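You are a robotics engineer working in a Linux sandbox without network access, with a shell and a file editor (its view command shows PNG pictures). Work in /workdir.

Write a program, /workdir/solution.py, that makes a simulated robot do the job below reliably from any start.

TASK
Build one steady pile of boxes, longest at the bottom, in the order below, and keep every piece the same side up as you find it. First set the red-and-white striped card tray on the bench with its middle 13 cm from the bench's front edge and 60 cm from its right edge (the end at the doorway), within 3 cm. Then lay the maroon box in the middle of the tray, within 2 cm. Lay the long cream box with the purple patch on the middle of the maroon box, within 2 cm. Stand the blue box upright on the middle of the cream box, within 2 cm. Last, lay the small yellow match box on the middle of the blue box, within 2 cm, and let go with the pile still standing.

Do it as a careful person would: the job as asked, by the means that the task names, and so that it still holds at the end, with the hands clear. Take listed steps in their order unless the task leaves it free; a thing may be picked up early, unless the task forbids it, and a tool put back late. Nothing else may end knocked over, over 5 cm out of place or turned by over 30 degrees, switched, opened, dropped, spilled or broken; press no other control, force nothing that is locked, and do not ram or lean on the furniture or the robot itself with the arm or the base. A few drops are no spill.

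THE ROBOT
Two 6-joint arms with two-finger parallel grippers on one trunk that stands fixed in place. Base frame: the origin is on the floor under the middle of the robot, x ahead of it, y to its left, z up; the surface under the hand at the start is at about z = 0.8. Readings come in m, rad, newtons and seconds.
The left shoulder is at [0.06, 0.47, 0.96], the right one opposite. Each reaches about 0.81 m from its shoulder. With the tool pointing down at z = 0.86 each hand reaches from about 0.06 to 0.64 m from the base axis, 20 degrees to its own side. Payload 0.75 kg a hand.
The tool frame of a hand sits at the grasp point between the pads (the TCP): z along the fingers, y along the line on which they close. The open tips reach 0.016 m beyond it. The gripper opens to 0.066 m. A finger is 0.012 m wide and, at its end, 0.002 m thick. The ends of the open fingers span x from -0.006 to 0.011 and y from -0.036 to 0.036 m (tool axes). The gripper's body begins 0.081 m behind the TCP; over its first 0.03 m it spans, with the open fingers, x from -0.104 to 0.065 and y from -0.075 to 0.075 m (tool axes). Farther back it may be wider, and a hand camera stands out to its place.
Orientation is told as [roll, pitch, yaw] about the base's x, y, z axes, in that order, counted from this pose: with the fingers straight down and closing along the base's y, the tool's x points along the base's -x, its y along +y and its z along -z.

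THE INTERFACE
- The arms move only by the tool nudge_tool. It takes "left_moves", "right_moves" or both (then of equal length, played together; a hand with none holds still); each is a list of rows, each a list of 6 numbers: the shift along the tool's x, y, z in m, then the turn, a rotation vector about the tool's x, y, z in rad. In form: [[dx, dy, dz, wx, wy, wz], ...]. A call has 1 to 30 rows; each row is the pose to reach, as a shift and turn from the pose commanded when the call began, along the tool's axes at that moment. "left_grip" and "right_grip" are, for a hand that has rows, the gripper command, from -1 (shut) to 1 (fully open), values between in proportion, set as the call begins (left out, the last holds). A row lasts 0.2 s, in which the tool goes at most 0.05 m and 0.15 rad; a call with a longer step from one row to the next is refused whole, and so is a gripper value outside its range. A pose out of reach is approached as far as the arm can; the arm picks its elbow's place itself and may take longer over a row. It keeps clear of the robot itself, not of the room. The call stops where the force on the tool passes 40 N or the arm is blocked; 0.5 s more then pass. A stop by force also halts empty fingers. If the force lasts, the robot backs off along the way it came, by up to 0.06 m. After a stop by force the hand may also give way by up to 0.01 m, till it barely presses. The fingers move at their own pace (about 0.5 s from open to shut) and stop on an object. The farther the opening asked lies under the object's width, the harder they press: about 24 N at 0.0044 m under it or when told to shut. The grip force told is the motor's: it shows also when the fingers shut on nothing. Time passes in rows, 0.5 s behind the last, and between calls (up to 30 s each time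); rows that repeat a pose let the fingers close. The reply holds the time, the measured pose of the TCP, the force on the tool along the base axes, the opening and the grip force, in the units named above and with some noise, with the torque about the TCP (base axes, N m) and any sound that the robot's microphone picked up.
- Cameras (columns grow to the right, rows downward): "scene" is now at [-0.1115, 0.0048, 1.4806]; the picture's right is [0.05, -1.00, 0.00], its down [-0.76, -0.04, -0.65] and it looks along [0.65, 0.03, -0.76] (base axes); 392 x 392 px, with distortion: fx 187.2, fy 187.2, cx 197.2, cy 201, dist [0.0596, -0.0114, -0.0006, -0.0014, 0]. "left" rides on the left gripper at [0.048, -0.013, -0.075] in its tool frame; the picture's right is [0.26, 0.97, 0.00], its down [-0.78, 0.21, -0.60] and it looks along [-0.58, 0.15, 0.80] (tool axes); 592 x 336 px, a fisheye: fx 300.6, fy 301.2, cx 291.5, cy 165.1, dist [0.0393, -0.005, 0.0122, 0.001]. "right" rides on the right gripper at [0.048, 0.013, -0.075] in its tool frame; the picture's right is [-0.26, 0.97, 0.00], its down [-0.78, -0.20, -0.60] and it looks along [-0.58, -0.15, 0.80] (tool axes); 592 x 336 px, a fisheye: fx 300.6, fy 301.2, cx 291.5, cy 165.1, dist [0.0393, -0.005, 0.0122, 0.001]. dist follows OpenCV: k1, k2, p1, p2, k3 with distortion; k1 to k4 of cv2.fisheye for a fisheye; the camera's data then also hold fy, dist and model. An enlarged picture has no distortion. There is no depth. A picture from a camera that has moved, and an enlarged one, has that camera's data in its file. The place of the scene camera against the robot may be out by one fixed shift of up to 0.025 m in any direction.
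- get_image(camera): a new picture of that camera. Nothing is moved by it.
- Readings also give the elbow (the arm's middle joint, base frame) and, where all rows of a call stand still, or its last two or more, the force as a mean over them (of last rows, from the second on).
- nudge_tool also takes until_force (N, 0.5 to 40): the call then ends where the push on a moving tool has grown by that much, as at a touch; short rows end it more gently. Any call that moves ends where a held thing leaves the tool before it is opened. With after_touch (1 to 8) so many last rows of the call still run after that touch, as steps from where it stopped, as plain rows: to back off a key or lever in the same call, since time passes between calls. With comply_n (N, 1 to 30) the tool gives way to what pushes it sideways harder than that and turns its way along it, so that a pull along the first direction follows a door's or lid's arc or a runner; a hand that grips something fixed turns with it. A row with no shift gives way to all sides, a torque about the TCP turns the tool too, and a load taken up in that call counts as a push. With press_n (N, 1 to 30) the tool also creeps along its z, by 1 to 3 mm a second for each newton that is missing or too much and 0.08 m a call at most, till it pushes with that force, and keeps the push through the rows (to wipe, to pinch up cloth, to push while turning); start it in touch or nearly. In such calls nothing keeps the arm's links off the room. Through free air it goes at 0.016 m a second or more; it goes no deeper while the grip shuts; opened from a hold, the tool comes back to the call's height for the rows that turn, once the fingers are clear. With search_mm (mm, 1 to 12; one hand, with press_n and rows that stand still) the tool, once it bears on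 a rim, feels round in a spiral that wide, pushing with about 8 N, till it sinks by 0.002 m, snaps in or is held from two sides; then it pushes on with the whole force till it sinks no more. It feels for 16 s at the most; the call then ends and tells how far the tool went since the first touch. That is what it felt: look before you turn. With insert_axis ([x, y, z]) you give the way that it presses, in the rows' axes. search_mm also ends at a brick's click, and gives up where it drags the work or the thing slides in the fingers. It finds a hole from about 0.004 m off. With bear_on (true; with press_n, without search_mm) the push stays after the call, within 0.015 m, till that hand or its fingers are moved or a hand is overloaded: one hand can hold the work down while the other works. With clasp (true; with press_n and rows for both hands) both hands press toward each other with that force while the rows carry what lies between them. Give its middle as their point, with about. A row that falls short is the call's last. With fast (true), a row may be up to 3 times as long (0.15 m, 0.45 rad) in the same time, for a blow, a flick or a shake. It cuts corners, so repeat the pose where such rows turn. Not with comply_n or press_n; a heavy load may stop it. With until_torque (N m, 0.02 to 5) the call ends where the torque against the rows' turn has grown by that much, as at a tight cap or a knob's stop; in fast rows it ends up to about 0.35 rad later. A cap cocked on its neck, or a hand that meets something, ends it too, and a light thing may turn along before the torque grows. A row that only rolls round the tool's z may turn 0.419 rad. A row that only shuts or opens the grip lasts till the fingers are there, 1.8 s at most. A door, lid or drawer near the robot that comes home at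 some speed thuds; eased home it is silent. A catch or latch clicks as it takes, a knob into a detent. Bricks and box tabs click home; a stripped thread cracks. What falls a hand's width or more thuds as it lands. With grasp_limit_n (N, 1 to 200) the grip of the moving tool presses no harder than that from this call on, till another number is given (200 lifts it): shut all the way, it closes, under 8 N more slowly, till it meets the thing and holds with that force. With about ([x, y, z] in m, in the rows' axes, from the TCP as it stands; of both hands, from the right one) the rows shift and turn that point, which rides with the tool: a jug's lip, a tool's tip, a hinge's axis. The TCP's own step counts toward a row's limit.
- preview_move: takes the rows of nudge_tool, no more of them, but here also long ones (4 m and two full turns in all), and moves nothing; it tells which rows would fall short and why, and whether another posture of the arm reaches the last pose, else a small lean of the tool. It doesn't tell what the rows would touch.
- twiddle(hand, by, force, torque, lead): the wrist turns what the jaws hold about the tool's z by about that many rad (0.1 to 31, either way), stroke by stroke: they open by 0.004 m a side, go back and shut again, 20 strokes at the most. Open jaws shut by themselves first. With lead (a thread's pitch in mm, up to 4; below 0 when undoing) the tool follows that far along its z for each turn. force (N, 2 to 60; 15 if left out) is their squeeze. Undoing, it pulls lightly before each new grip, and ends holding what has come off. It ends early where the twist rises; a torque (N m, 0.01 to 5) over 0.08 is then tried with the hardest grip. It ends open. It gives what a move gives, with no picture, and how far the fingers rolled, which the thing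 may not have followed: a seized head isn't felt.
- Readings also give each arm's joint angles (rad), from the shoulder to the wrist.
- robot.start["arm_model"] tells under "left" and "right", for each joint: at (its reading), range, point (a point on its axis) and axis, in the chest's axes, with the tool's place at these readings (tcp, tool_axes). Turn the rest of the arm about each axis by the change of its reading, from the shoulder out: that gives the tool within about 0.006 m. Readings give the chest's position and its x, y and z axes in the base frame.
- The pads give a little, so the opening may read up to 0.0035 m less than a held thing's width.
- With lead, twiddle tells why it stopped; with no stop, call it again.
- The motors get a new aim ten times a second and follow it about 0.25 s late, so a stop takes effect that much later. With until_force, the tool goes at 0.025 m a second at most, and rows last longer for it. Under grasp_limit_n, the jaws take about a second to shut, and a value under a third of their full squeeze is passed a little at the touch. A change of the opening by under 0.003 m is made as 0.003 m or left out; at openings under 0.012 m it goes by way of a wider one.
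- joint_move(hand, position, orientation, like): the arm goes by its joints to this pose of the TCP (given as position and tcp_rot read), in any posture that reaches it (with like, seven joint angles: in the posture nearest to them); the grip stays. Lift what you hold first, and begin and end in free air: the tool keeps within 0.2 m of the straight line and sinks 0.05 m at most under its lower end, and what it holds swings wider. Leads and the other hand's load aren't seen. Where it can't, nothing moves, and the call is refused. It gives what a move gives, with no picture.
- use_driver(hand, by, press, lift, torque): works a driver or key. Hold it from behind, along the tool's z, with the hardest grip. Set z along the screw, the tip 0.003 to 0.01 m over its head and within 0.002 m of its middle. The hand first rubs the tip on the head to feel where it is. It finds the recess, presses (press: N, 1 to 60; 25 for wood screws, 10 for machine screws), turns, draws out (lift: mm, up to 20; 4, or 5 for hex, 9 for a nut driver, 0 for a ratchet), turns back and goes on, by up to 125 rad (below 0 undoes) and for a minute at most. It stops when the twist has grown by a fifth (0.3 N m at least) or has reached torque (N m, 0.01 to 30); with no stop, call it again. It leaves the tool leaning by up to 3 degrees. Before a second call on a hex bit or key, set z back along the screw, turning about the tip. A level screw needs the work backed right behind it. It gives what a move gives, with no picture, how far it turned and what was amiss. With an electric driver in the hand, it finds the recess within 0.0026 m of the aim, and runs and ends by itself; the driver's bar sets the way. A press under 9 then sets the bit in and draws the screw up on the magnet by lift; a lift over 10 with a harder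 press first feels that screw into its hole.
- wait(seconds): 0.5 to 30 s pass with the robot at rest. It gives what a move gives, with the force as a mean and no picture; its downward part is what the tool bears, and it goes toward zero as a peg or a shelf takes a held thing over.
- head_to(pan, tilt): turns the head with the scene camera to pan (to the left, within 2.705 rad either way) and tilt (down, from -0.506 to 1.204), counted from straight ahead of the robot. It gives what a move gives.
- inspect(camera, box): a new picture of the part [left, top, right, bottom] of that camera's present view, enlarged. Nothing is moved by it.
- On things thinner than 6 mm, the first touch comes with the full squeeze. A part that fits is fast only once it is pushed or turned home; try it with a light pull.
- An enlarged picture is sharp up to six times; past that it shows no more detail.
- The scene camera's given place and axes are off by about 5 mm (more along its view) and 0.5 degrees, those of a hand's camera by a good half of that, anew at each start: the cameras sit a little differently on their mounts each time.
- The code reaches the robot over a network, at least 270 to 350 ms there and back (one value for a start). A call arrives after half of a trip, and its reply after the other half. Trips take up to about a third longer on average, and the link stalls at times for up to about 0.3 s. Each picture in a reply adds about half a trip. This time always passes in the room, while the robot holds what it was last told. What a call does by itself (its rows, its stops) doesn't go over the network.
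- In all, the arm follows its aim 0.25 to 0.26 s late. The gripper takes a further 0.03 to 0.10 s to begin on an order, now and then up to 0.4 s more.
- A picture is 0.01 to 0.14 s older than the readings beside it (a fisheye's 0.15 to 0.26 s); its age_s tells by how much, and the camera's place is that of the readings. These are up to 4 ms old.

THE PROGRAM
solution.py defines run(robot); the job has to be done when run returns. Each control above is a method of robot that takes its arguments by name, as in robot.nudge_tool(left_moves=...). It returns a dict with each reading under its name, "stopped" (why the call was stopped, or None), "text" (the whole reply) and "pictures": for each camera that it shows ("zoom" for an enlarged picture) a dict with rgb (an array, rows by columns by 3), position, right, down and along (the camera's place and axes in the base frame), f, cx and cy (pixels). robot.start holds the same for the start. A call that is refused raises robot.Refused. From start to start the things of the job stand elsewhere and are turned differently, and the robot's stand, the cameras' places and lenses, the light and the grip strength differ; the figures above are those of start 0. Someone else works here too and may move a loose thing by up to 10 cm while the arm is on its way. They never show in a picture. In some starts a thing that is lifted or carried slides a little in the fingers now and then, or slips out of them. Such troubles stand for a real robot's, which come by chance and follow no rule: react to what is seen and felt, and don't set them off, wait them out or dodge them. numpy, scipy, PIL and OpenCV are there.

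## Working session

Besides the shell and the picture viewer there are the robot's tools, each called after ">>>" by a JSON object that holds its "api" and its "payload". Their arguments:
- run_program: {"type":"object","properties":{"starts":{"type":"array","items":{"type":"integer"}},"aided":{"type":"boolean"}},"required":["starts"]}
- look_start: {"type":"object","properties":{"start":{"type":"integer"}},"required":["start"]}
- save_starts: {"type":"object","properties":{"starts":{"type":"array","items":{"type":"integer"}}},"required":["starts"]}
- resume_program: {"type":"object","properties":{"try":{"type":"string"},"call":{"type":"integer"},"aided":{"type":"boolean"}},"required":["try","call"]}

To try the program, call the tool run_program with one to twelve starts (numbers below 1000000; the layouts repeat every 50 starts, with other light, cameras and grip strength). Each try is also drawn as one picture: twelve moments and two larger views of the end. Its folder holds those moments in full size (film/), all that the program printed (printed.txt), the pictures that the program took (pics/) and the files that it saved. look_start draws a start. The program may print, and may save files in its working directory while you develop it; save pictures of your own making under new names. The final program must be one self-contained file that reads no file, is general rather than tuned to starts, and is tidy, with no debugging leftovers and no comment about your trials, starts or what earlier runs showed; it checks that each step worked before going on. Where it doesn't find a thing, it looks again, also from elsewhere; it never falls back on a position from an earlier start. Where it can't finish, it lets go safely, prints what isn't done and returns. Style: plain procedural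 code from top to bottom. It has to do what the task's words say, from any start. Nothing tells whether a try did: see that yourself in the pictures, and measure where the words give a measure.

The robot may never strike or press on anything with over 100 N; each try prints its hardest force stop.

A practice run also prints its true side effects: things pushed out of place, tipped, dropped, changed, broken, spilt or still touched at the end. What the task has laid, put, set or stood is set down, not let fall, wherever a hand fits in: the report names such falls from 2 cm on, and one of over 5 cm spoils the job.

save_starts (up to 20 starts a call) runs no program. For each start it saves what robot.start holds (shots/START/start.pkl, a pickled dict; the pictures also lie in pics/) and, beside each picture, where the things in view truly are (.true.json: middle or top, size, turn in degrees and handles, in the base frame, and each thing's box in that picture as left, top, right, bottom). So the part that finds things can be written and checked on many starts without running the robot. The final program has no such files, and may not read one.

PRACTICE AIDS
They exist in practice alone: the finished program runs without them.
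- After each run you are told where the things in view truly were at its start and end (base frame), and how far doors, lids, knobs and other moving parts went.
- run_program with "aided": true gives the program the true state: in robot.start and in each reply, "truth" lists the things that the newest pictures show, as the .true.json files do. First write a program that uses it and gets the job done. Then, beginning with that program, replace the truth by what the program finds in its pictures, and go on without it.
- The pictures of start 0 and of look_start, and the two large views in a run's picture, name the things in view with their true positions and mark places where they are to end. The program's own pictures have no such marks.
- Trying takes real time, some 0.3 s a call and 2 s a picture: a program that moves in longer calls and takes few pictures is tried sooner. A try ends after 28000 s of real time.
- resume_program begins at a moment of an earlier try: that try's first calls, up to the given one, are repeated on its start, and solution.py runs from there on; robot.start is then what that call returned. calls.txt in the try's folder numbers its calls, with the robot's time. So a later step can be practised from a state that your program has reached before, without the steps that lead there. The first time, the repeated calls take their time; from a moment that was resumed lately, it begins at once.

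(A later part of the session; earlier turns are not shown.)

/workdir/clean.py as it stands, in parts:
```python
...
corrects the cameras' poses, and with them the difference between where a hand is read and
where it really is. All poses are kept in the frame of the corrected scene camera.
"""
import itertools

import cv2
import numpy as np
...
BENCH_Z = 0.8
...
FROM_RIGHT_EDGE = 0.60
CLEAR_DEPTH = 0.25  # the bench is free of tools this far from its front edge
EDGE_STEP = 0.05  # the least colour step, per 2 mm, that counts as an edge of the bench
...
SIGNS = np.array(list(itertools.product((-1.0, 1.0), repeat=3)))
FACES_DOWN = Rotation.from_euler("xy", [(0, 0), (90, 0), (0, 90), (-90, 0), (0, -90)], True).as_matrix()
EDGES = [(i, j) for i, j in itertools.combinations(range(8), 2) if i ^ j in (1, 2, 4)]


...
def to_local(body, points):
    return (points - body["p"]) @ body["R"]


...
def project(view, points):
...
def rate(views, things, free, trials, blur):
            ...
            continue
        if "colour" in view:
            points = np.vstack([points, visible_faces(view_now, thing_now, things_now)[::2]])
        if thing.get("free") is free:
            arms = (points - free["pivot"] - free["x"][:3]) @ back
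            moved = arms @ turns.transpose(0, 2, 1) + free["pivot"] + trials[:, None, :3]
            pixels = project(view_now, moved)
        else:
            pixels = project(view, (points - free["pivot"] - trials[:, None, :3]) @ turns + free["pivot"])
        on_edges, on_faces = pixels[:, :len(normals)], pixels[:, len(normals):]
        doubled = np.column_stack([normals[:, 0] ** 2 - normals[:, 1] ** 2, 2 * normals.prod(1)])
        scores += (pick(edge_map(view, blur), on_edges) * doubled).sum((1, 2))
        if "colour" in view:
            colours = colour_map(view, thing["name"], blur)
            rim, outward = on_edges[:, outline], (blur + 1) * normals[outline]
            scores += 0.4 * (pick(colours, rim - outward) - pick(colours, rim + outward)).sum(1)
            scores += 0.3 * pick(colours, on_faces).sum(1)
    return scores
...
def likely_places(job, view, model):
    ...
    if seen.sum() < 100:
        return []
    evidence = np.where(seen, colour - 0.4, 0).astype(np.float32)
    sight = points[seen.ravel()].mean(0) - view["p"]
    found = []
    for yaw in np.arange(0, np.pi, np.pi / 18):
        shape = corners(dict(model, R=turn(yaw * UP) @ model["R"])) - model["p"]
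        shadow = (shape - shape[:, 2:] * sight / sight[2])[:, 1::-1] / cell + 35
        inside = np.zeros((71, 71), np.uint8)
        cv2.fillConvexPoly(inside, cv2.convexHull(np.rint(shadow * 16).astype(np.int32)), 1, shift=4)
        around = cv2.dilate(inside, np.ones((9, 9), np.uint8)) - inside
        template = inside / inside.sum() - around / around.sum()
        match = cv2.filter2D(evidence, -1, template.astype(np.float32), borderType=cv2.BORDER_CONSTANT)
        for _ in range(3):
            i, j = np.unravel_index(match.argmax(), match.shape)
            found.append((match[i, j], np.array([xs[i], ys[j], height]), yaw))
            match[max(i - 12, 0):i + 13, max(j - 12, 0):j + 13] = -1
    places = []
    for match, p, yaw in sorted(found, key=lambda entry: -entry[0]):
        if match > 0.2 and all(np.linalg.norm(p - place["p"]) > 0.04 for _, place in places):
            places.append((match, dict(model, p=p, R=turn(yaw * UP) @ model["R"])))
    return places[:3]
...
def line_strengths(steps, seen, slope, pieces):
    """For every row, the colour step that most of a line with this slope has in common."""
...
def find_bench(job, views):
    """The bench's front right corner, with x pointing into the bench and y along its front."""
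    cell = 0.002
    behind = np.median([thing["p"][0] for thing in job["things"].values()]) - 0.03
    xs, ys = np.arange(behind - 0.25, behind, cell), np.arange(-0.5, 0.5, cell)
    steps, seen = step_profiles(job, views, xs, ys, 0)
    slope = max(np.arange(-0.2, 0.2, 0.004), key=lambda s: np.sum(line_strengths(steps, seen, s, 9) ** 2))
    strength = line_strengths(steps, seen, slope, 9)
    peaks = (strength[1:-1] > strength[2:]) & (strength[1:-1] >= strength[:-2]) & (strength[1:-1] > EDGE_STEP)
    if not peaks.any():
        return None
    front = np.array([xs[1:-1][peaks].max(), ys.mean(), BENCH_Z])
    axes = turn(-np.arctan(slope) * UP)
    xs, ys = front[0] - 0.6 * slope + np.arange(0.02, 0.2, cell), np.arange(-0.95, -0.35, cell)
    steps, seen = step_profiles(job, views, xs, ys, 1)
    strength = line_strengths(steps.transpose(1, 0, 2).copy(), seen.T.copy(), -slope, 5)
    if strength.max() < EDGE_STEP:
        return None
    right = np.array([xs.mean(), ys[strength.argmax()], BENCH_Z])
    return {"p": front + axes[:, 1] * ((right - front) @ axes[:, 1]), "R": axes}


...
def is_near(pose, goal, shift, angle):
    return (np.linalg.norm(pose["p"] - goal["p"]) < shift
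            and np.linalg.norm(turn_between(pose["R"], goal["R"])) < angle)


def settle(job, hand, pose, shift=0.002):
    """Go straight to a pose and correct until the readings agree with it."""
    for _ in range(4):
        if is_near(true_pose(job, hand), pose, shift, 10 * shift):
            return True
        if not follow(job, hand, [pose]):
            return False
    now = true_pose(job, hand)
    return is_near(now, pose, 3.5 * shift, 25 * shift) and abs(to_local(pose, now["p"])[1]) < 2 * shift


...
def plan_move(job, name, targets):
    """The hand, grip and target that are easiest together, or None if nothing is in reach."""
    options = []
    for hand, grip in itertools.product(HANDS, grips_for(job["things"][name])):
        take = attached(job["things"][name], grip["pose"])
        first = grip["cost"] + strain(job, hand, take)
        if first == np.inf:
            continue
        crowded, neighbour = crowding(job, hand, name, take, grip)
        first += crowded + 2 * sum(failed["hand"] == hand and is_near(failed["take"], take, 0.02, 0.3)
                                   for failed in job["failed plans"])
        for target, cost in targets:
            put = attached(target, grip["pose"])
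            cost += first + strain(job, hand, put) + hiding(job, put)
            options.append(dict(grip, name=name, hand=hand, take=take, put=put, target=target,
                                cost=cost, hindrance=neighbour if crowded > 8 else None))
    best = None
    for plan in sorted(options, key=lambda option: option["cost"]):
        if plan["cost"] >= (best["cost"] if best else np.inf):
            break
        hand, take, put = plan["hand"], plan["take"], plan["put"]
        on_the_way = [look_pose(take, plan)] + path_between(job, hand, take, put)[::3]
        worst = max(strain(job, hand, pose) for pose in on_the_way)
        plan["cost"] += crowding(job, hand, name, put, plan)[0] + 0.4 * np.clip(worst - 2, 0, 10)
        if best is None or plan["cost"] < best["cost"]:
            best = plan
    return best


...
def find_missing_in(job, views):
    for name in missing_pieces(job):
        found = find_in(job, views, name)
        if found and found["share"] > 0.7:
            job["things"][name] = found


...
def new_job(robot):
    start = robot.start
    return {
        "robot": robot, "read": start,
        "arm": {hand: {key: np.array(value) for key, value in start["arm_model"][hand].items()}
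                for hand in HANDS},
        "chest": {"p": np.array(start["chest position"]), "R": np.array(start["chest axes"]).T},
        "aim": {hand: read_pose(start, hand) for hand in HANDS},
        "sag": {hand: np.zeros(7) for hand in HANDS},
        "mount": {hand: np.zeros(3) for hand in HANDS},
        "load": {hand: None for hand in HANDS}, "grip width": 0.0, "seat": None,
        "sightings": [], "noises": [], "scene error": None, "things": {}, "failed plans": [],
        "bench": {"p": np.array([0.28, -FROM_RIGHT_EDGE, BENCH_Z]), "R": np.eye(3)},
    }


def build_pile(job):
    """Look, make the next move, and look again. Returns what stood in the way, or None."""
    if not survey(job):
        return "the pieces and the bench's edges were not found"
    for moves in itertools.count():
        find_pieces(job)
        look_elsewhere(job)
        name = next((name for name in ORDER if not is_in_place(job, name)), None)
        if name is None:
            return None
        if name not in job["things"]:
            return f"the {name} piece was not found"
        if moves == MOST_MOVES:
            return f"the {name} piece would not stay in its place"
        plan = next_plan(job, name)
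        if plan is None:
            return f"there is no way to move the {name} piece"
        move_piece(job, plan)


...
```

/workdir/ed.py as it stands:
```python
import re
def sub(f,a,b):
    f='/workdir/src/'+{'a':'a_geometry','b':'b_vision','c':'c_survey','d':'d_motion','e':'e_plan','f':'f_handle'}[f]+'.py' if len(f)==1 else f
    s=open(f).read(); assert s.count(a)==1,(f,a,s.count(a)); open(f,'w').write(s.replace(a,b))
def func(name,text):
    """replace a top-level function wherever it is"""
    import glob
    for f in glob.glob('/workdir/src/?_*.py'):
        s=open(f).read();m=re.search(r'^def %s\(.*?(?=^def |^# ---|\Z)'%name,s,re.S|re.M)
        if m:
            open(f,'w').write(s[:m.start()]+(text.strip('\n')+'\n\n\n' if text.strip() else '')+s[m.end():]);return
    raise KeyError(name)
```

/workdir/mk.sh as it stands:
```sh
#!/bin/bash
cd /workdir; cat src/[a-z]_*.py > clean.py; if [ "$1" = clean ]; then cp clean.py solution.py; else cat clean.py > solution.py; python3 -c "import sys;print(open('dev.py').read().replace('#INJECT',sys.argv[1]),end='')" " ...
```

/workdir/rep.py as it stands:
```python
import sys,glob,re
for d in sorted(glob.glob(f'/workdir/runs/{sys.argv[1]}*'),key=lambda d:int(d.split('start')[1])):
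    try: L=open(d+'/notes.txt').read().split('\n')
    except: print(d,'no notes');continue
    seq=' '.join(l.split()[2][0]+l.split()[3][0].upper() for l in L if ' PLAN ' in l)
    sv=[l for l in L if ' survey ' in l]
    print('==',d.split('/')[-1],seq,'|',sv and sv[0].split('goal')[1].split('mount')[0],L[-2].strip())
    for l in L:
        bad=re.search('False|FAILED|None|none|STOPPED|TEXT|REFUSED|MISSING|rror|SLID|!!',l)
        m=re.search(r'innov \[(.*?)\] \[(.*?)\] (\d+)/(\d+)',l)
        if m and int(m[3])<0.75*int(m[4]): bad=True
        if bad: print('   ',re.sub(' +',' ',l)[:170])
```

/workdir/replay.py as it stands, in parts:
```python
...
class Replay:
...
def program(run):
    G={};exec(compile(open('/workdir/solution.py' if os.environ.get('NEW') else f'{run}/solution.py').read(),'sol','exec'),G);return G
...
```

```bash
cd /workdir && python3 rep.py 015 | cut -c1-200
```

```text
== 015_start54 bL yL |  [464.   65.8 800. ] yaw -0.5  167 cpu 20 clock 216.8
     10 !! BLIND {'yellow': 2, 'maroon': 1}
     13 MISSING ['maroon', 'yellow']
     24 !! bench pan 0.0 [466. 65.8 800. ]
     30 !! bench pan -0.4 [468. 63.8 800. ]
     38 !! bench pan -0.2 [468. 65.8 800. ]
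     46 !! bench pan 0.2 [464. 65.8 800. ]
     55 MISSING ['maroon', 'yellow']
     61 !! elsewhere ['yellow'] ['maroon [ 470.9 -163.3 820. ] yaw 89.1 tilt 0.0 | err [ 7.9 9.7 -0. ] yaw -0.9 truetilt 0']
     69 !! elsewhere ['yellow'] ['maroon [ 470.9 -163.3 820. ] yaw 89.1 tilt 0.0 | err [ 7.9 9.7 -0. ] yaw -0.9 truetilt 0']
     73 !! elsewhere ['yellow'] ['maroon [ 470.9 -163.3 820. ] yaw 89.1 tilt 0.0 | err [ 7.9 9.7 -0. ] yaw -0.9 truetilt 0']
     75 !! elsewhere ['yellow'] ['maroon [ 470.9 -163.3 820. ] yaw 89.1 tilt 0.0 | err [ 7.9 9.7 -0. ] yaw -0.9 truetilt 0']
     77 !! elsewhere ['yellow'] ['maroon [ 470.9 -163.3 820. ] yaw 89.1 tilt 0.0 | err [ 7.9 9.7 -0. ] yaw -0.9 truetilt 0']
     80 !! elsewhere ['yellow'] ['maroon [ 470.9 -163.3 820. ] yaw 89.1 tilt 0.0 | err [ 7.9 9.7 -0. ] yaw -0.9 truetilt 0']
     82 !! elsewhere [] ['yellow [419.5 24.3 807.5] yaw 115.3 tilt 0.0 | err [10.5 13.3 0.5] yaw 0.3 truetilt 0']
    107 !! seat ('[ 0.5 -0.4 0.5]', array([ 0.3, -0. , -0.4]), '73/74 c1.00')
    110 !! seat ('[-0.3 0.2 -0.5]', array([ 0. , -0.1, -0.1]), '73/74 c1.00')
    149 !! seat ('[ 0.3 -0.7 -0.9]', array([0.3, 1.7, 0.2]), '54/57 c0.81')
== 015_start55 bR yR |  [410.1 -62.  800. ] yaw 0.0  169 cpu 20 clock 218.4
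     10 !! BLIND {'blue': 2, 'cream': 2}
     13 MISSING ['cream', 'blue']
     24 !! bench pan 0.0 [410.1 -62. 800. ]
     30 !! bench pan -0.4 [410.1 -62. 800. ]
     38 !! bench pan -0.2 [410.1 -62. 800. ]
     46 !! bench pan 0.2 [410.1 -62. 800. ]
     55 MISSING ['cream', 'blue']
     61 !! elsewhere ['cream', 'blue'] ['yellow [307.7 -22.6 807.5] yaw 116.6 tilt 0.0 | err [ 0.7 -9.6 0.5] yaw -0.4 truetilt 0']
     69 !! elsewhere ['cream', 'blue'] ['yellow [307.7 -22.6 807.5] yaw 116.6 tilt 0.0 | err [ 0.7 -9.6 0.5] yaw -0.4 truetilt 0']
     73 !! elsewhere ['cream'] ['blue [391.7 -49.4 843.6] yaw 88.3 tilt 0.0 | err [-1.3 -1.4 -0.4] yaw -0.7 truetilt 0']
     75 !! elsewhere ['cream'] ['blue [391.7 -49.4 843.6] yaw 88.3 tilt 0.0 | err [-1.3 -1.4 -0.4] yaw -0.7 truetilt 0']
     77 !! elsewhere ['cream'] ['blue [391.7 -49.4 843.6] yaw 88.3 tilt 0.0 | err [-1.3 -1.4 -0.4] yaw -0.7 truetilt 0']
     80 !! elsewhere [] ['cream [608.2 -70.9 818. ] yaw 3.4 tilt 0.0 | err [232.2 245.1 -0. ] yaw -86.6 truetilt 0']
    101 !! seat ('[-0.8 -0.3 0.4]', array([ 0. , 0.3, -0. ]), '70/70 c1.00')
    104 !! seat ('[0.7 0.2 0.6]', array([ 0. , -0.2, 0.1]), '71/71 c1.00')
    110 !! seat ('[-0.3 -0.3 -0.7]', array([-0. , 0.3, -0.2]), '70/70 c1.00')
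    114 !! seat ('[0.2 0. 0. ]', array([-0.2, 1. , 0. ]), '69/69 c1.00')
    150 !! seat ('[-0.8 -0.9 0.5]', array([-0.3, -1.2, -0. ]), '52/54 c1.00')
== 015_start56 bL yR |  [417.6 -12.  800. ] yaw 0.0  140 cpu 16 clock 164.0
     10 !! BLIND {'yellow': 1, 'tray': 1}
     13 MISSING ['tray', 'yellow']
     24 !! bench pan 0.0 [413.6 -12. 800. ]
     30 !! bench pan -0.4 [407.6 -8. 800. ]
     38 !! bench pan -0.2 [411.6 -10. 800. ]
     46 !! bench pan 0.2 [417.6 -12. 800. ]
     55 MISSING ['tray', 'yellow']
     61 !! elsewhere [] ['yellow [306. 42. 807.5] yaw 63.6 tilt 0.0 | err [-1. -7. 0.5] yaw 1.6 truetilt 0']
     86 !! seat ('[ 0.4 -0.6 0.5]', array([0.2, 0.4, 0.1]), '59/60 c0.88')
== 015_start57 bL yL |  [457.8  -0.1 800. ] yaw -0.2  169 cpu 22 clock 226.5
     10 !! BLIND {'tray': 2, 'maroon': 2, 'yellow': 2}
     12 MISSING ['tray', 'maroon', 'yellow']
     18 !! elsewhere ['tray', 'maroon', 'yellow'] ['blue [551.1 26.4 843.6] yaw -170.3 tilt 0.0 | err [11.1 -4.6 -0.4] yaw -7.3 truetilt 0']
     26 !! elsewhere ['tray', 'maroon', 'yellow'] ['blue [551.1 26.4 843.6] yaw -170.3 tilt 0.0 | err [11.1 -4.6 -0.4] yaw -7.3 truetilt 0']
     30 !! elsewhere ['tray', 'yellow'] ['maroon [ 565.5 -224.4 820. ] yaw 89.5 tilt 0.0 | err [10.5 -6.4 -0. ] yaw -0.5 truetilt 0']
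     32 !! elsewhere ['yellow'] ['tray [478.4 291.3 810.2] yaw 3.1 tilt 0.0 | err [-3.6 7.3 0.2] yaw 3.1 truetilt 0']
     34 !! elsewhere ['yellow'] ['tray [478.4 291.3 810.2] yaw 3.1 tilt 0.0 | err [-3.6 7.3 0.2] yaw 3.1 truetilt 0']
     37 !! elsewhere [] ['yellow [ 694. -409. 807.5] yaw 91.0 tilt 0.0 | err [ 287. -494. 0.5] yaw -34.0 truetilt 0']
     51 !! bench pan 0.0 [455.8 -0.1 800. ]
     57 !! bench pan -0.4 [455.8 -0.1 800. ]
     65 !! bench pan -0.2 [455.8 -0.1 800. ]
     73 !! bench pan 0.2 [457.8 -0.1 800. ]
     90 !! fallen yellow [405. 84.4 807.5] yaw 124.7 tilt 0.0 | err [-2. -0.6 0.5] yaw -0.3 truetilt 0 38/39 c0.87 [0. 0. 1.]
    106 !! seat ('[-1.1 -0.1 -0.4]', array([0. , 0. , 0.1]), '48/48 c0.63')
    110 !! seat ('[ 0.8 -0.1 0.1]', array([ 0.4, 1.2, -0.3]), '45/49 c1.00')
    113 !! seat ('[ 0.5 -0.1 0.5]', array([-0.2, -1.2, 0.1]), '46/46 c1.00')
== 015_start58 bL tL |  [399.1  -6.1 800. ] yaw -0.2  140 cpu 16 clock 167.4
     10 !! BLIND {'yellow': 1, 'tray': 1}
     13 MISSING ['tray', 'yellow']
     24 !! bench pan 0.0 [401.1 -8.1 800. ]
     30 !! bench pan -0.4 [403. -10.1 800. ]
     38 !! bench pan -0.2 [401. -10.1 800. ]
     46 !! bench pan 0.2 [399.1 -6.1 800. ]
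     55 MISSING ['tray', 'yellow']
     61 !! elsewhere [] ['yellow [313.3 174.7 807.5] yaw 170.2 tilt 0.0 | err [-4.7 -5.3 0.5] yaw 0.2 truetilt 0']
     85 !! seat ('[ 0.6 -0.6 0.5]', array([0.3, 0.4, 0. ]), '59/59 c1.00')
== 015_start59 bL yR |  [349.9   8.1 800. ] yaw 0.5  164 cpu 22 clock 199.4
     10 !! BLIND {'blue': 2, 'cream': 2}
     13 MISSING ['maroon', 'cream', 'blue']
     19 !! elsewhere ['maroon', 'cream', 'blue'] ['yellow [334.1 19.1 807.5] yaw 11.9 tilt 0.0 | err [5.1 9.1 0.5] yaw -0.1 truetilt 0']
     27 !! elsewhere ['cream', 'blue'] ['maroon [ 474.3 -190.9 820. ] yaw 90.6 tilt 0.0 | err [10.3 5.1 -0. ] yaw 0.6 truetilt 0']
     31 !! elsewhere [] ['blue [437.2 78.1 843.6] yaw 123.2 tilt 0.0 | err [ 8.2 8.1 -0.4] yaw -0.8 truetilt 0']
     45 !! bench pan 0.0 [355.9 8.1 800. ]
     51 !! bench pan -0.4 [351.9 4.2 800. ]
     59 !! bench pan -0.2 [351.9 6.2 800. ]
     67 !! bench pan 0.2 [349.9 8.1 800. ]
     81 !! fallen cream [ 401.6 -185.9 818. ] yaw 90.7 tilt 0.0 | err [-5.4 7.1 -0. ] yaw 0.7 truetilt 0 81/82 c0.99 [-0. -0. 1.]
    108 !! seat ('[-0.1 -0.8 -0.1]', array([0.1, 0.2, 0.1]), '74/74 c0.98')
```

```bash
cd /workdir && cat > t25.py <<'EOF'
import sys,glob,numpy as np
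from replay import *
run=glob.glob(f'/workdir/runs/{sys.argv[1]}*')[0]
G=program(run);r=Replay(run,90)
fi=G['find_in']
def find_in(job,views,name):
    f=fi(job,views,name)
    if f and sys._getframe(1).f_code.co_name=='find_missing_in': print(sys.argv[1],r.k,views[0]['model'],G['show'](f),G['fitstr'](f),'%.2f'%f['share'],f['certain'])
    return f
G['find_in']=find_in
try: G['run'](r)
except Done: pass
EOF
ls runs | grep -E '^015' | xargs -P 2 -n 1 python3 t25.py
```

```text
015_start55 73 fisheye cream [450.5 317.7 818. ] yaw 0.5 tilt 0.0 | err [ 74.5 633.7  -0. ] yaw -89.5 truetilt 0 21/37 c1.00 0.57 False
015_start55 73 fisheye blue [391.7 -49.4 843.6] yaw 88.3 tilt 0.0 | err [-1.3 -1.4 -0.4] yaw -0.7 truetilt 0 16/20 c0.67 0.81 False
015_start55 80 fisheye cream [608.2 -70.9 818. ] yaw 3.4 tilt 0.0 | err [232.2 245.1  -0. ] yaw -86.6 truetilt 0 28/38 c0.94 0.74 False
015_start54 61 None maroon [ 470.9 -163.3  820. ] yaw 89.1 tilt 0.0 | err [ 7.9  9.7 -0. ] yaw -0.9 truetilt 0 29/30 c0.93 1.00 True
015_start54 80 fisheye yellow [ 696.2 -357.4  807.5] yaw 71.2 tilt 0.0 | err [ 287.2 -368.4    0.5] yaw -43.8 truetilt 0 16/24 c0.62 0.68 False
015_start54 82 fisheye yellow [419.5  24.3 807.5] yaw 115.3 tilt 0.0 | err [10.5 13.3  0.5] yaw 0.3 truetilt 0 13/13 c0.79 1.00 False
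015_start56 61 None tray [383.9 364.  810.2] yaw -0.4 tilt 0.0 | err [-0.1 -8.   0.2] yaw -0.4 truetilt 0 70/71 c0.98 0.99 True
015_start56 61 None yellow [306.   42.  807.5] yaw 63.6 tilt 0.0 | err [-1.  -7.   0.5] yaw 1.6 truetilt 0 20/21 c0.92 1.00 True
015_start57 30 fisheye tray [495.8 328.7 810.2] yaw -177.1 tilt 0.0 | err [13.8 44.7  0.2] yaw 2.9 truetilt 0 25/38 c0.49 0.66 False
015_start57 30 fisheye maroon [ 565.5 -224.4  820. ] yaw 89.5 tilt 0.0 | err [10.5 -6.4 -0. ] yaw -0.5 truetilt 0 23/23 c0.98 1.00 True
015_start57 32 fisheye tray [478.4 291.3 810.2] yaw 3.1 tilt 0.0 | err [-3.6  7.3  0.2] yaw 3.1 truetilt 0 48/53 c0.65 0.91 True
015_start57 37 fisheye yellow [ 694.  -409.   807.5] yaw 91.0 tilt 0.0 | err [ 287.  -494.     0.5] yaw -34.0 truetilt 0 14/20 c0.50 0.73 False
015_start58 61 None tray [376.1 282.1 810.2] yaw -0.1 tilt 0.0 | err [-3.9 -3.9  0.2] yaw -0.1 truetilt 0 81/82 c1.00 0.99 True
015_start58 61 None yellow [313.3 174.7 807.5] yaw 170.2 tilt 0.0 | err [-4.7 -5.3  0.5] yaw 0.2 truetilt 0 27/27 c0.92 1.00 True
015_start59 19 None maroon [ 481.3 -195.   820. ] yaw 89.9 tilt 0.0 | err [17.3  1.  -0. ] yaw -0.1 truetilt 0 28/42 c0.75 0.69 False
015_start59 27 None maroon [ 474.3 -190.9  820. ] yaw 90.6 tilt 0.0 | err [10.3  5.1 -0. ] yaw 0.6 truetilt 0 36/49 c0.75 0.74 False
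015_start59 31 fisheye cream [ 415.8 -230.8  818. ] yaw 91.7 tilt 0.0 | err [  8.8 -37.8  -0. ] yaw 1.7 truetilt 0 11/16 c0.75 0.72 False
015_start59 31 fisheye blue [437.2  78.1 843.6] yaw 123.2 tilt 0.0 | err [ 8.2  8.1 -0.4] yaw -0.8 truetilt 0 36/36 c0.46 1.00 True
```

```bash
cd /workdir && python3 - <<'EOF'
from ed import *
sub('f','if found and found["share"] > 0.7:','if found and found["share"] > 0.8:')
sub('a','''FACES_DOWN = Rotation.from_euler("xy", [(0, 0), (90, 0), (0, 90), (-90, 0), (0, -90)], True).as_matrix()
''','''FACES_DOWN = Rotation.from_euler(
    "xy", [(0, 0), (90, 0), (0, 90), (-90, 0), (0, -90)], degrees=True).as_matrix()
''')
sub('a','''where it really is. All poses are kept in the frame of the corrected scene camera.
"""''','''where it really is. All poses are kept in the frame of the corrected scene camera.

Pieces, cameras and hands are dicts with a place "p" and axes "R". The dict `job` holds all that
is known so far. The job itself is in build_pile and move_piece, at the end of the file.
"""''')
sub('a','''CLEAR_DEPTH = 0.25  #''','''FIRST_LOOK_AHEAD = 0.28  # where the search for the bench's front edge begins
CLEAR_DEPTH = 0.25  #''')
sub('f','np.array([0.28, -FROM_RIGHT_EDGE, BENCH_Z])','np.array([FIRST_LOOK_AHEAD, -FROM_RIGHT_EDGE, BENCH_Z])')
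sub('b','''            pixels = project(view, (points - free["pivot"] - trials[:, None, :3]) @ turns + free["pivot"])
''','''            moved = (points - free["pivot"] - trials[:, None, :3]) @ turns + free["pivot"]
            pixels = project(view, moved)
''')
sub('c','''        inside = np.zeros((71, 71), np.uint8)
        cv2.fillConvexPoly(inside, cv2.convexHull(np.rint(shadow * 16).astype(np.int32)), 1, shift=4)
        around = cv2.dilate(inside, np.ones((9, 9), np.uint8)) - inside
        template = inside / inside.sum() - around / around.sum()
        match = cv2.filter2D(evidence, -1, template.astype(np.float32), borderType=cv2.BORDER_CONSTANT)
''','''        hull = cv2.convexHull(np.rint(shadow * 16).astype(np.int32))
        inside = cv2.fillConvexPoly(np.zeros((71, 71), np.uint8), hull, 1, shift=4)
        around = cv2.dilate(inside, np.ones((9, 9), np.uint8)) - inside
        template = np.float32(inside / inside.sum() - around / around.sum())
        match = cv2.filter2D(evidence, -1, template, borderType=cv2.BORDER_CONSTANT)
''')
sub('c','''    slope = max(np.arange(-0.2, 0.2, 0.004), key=lambda s: np.sum(line_strengths(steps, seen, s, 9) ** 2))
    strength = line_strengths(steps, seen, slope, 9)
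    peaks = (strength[1:-1] > strength[2:]) & (strength[1:-1] >= strength[:-2]) & (strength[1:-1] > EDGE_STEP)
''','''    slope = max(np.arange(-0.2, 0.2, 0.004),
                key=lambda slope: np.sum(line_strengths(steps, seen, slope, 9) ** 2))
    strength = line_strengths(steps, seen, slope, 9)
    before, here, after = strength[:-2], strength[1:-1], strength[2:]
    peaks = (here >= before) & (here > after) & (here > EDGE_STEP)
''')
sub('d','''    return is_near(now, pose, 3.5 * shift, 25 * shift) and abs(to_local(pose, now["p"])[1]) < 2 * shift
''','''    between_fingers = abs(to_local(pose, now["p"])[1]) < 2 * shift
    return between_fingers and is_near(now, pose, 3.5 * shift, 25 * shift)
''')
sub('e','''        first += crowded + 2 * sum(failed["hand"] == hand and is_near(failed["take"], take, 0.02, 0.3)
                                   for failed in job["failed plans"])
''','''        tried = sum(failed["hand"] == hand and is_near(failed["take"], take, 0.02, 0.3)
                    for failed in job["failed plans"])
        first += crowded + 2 * tried
''')
EOF
./mk.sh; awk 'length>100{print FILENAME": "FNR": "length}' src/*.py; python3 -m pyflakes clean.py 2>&1 | head; python3 - <<'EOF'
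import re,ast
s=open('/workdir/clean.py').read()
t=ast.parse(s)
for n in t.body:
    names=[n.name] if isinstance(n,ast.FunctionDef) else [x.id for x in getattr(n,'targets',[]) if isinstance(x,ast.Name)]
    for k in names:
        c=len(re.findall(r'\b%s\b'%k,s))
        if c<2: print('unused',k)
    if isinstance(n,ast.FunctionDef):
        src=ast.get_source_segment(s,n)
        for a in n.args.args:
            if len(re.findall(r'\b%s\b'%a.arg,src))<2: print('unused arg',n.name,a.arg)
        loc={x.id for x in ast.walk(n) if isinstance(x,ast.Name) and isinstance(x.ctx,ast.Store)}
        use={x.id for x in ast.walk(n) if isinstance(x,ast.Name) and isinstance(x.ctx,ast.Load)}
        if loc-use-{'_'}: print('unused local',n.name,loc-use)
EOF
```

```text
1688 clean.py
python3.13: No module named pyflakes
unused run
```

```bash
cd /workdir && python3 - <<'EOF'
from ed import *
sub('f','''return f"the {name} piece would not stay in its place"''','''return f"the {name} piece is still not in its place after {moves} moves"''')
EOF
./mk.sh "MOST_MOVES=16"
```

```text
1688 clean.py
```

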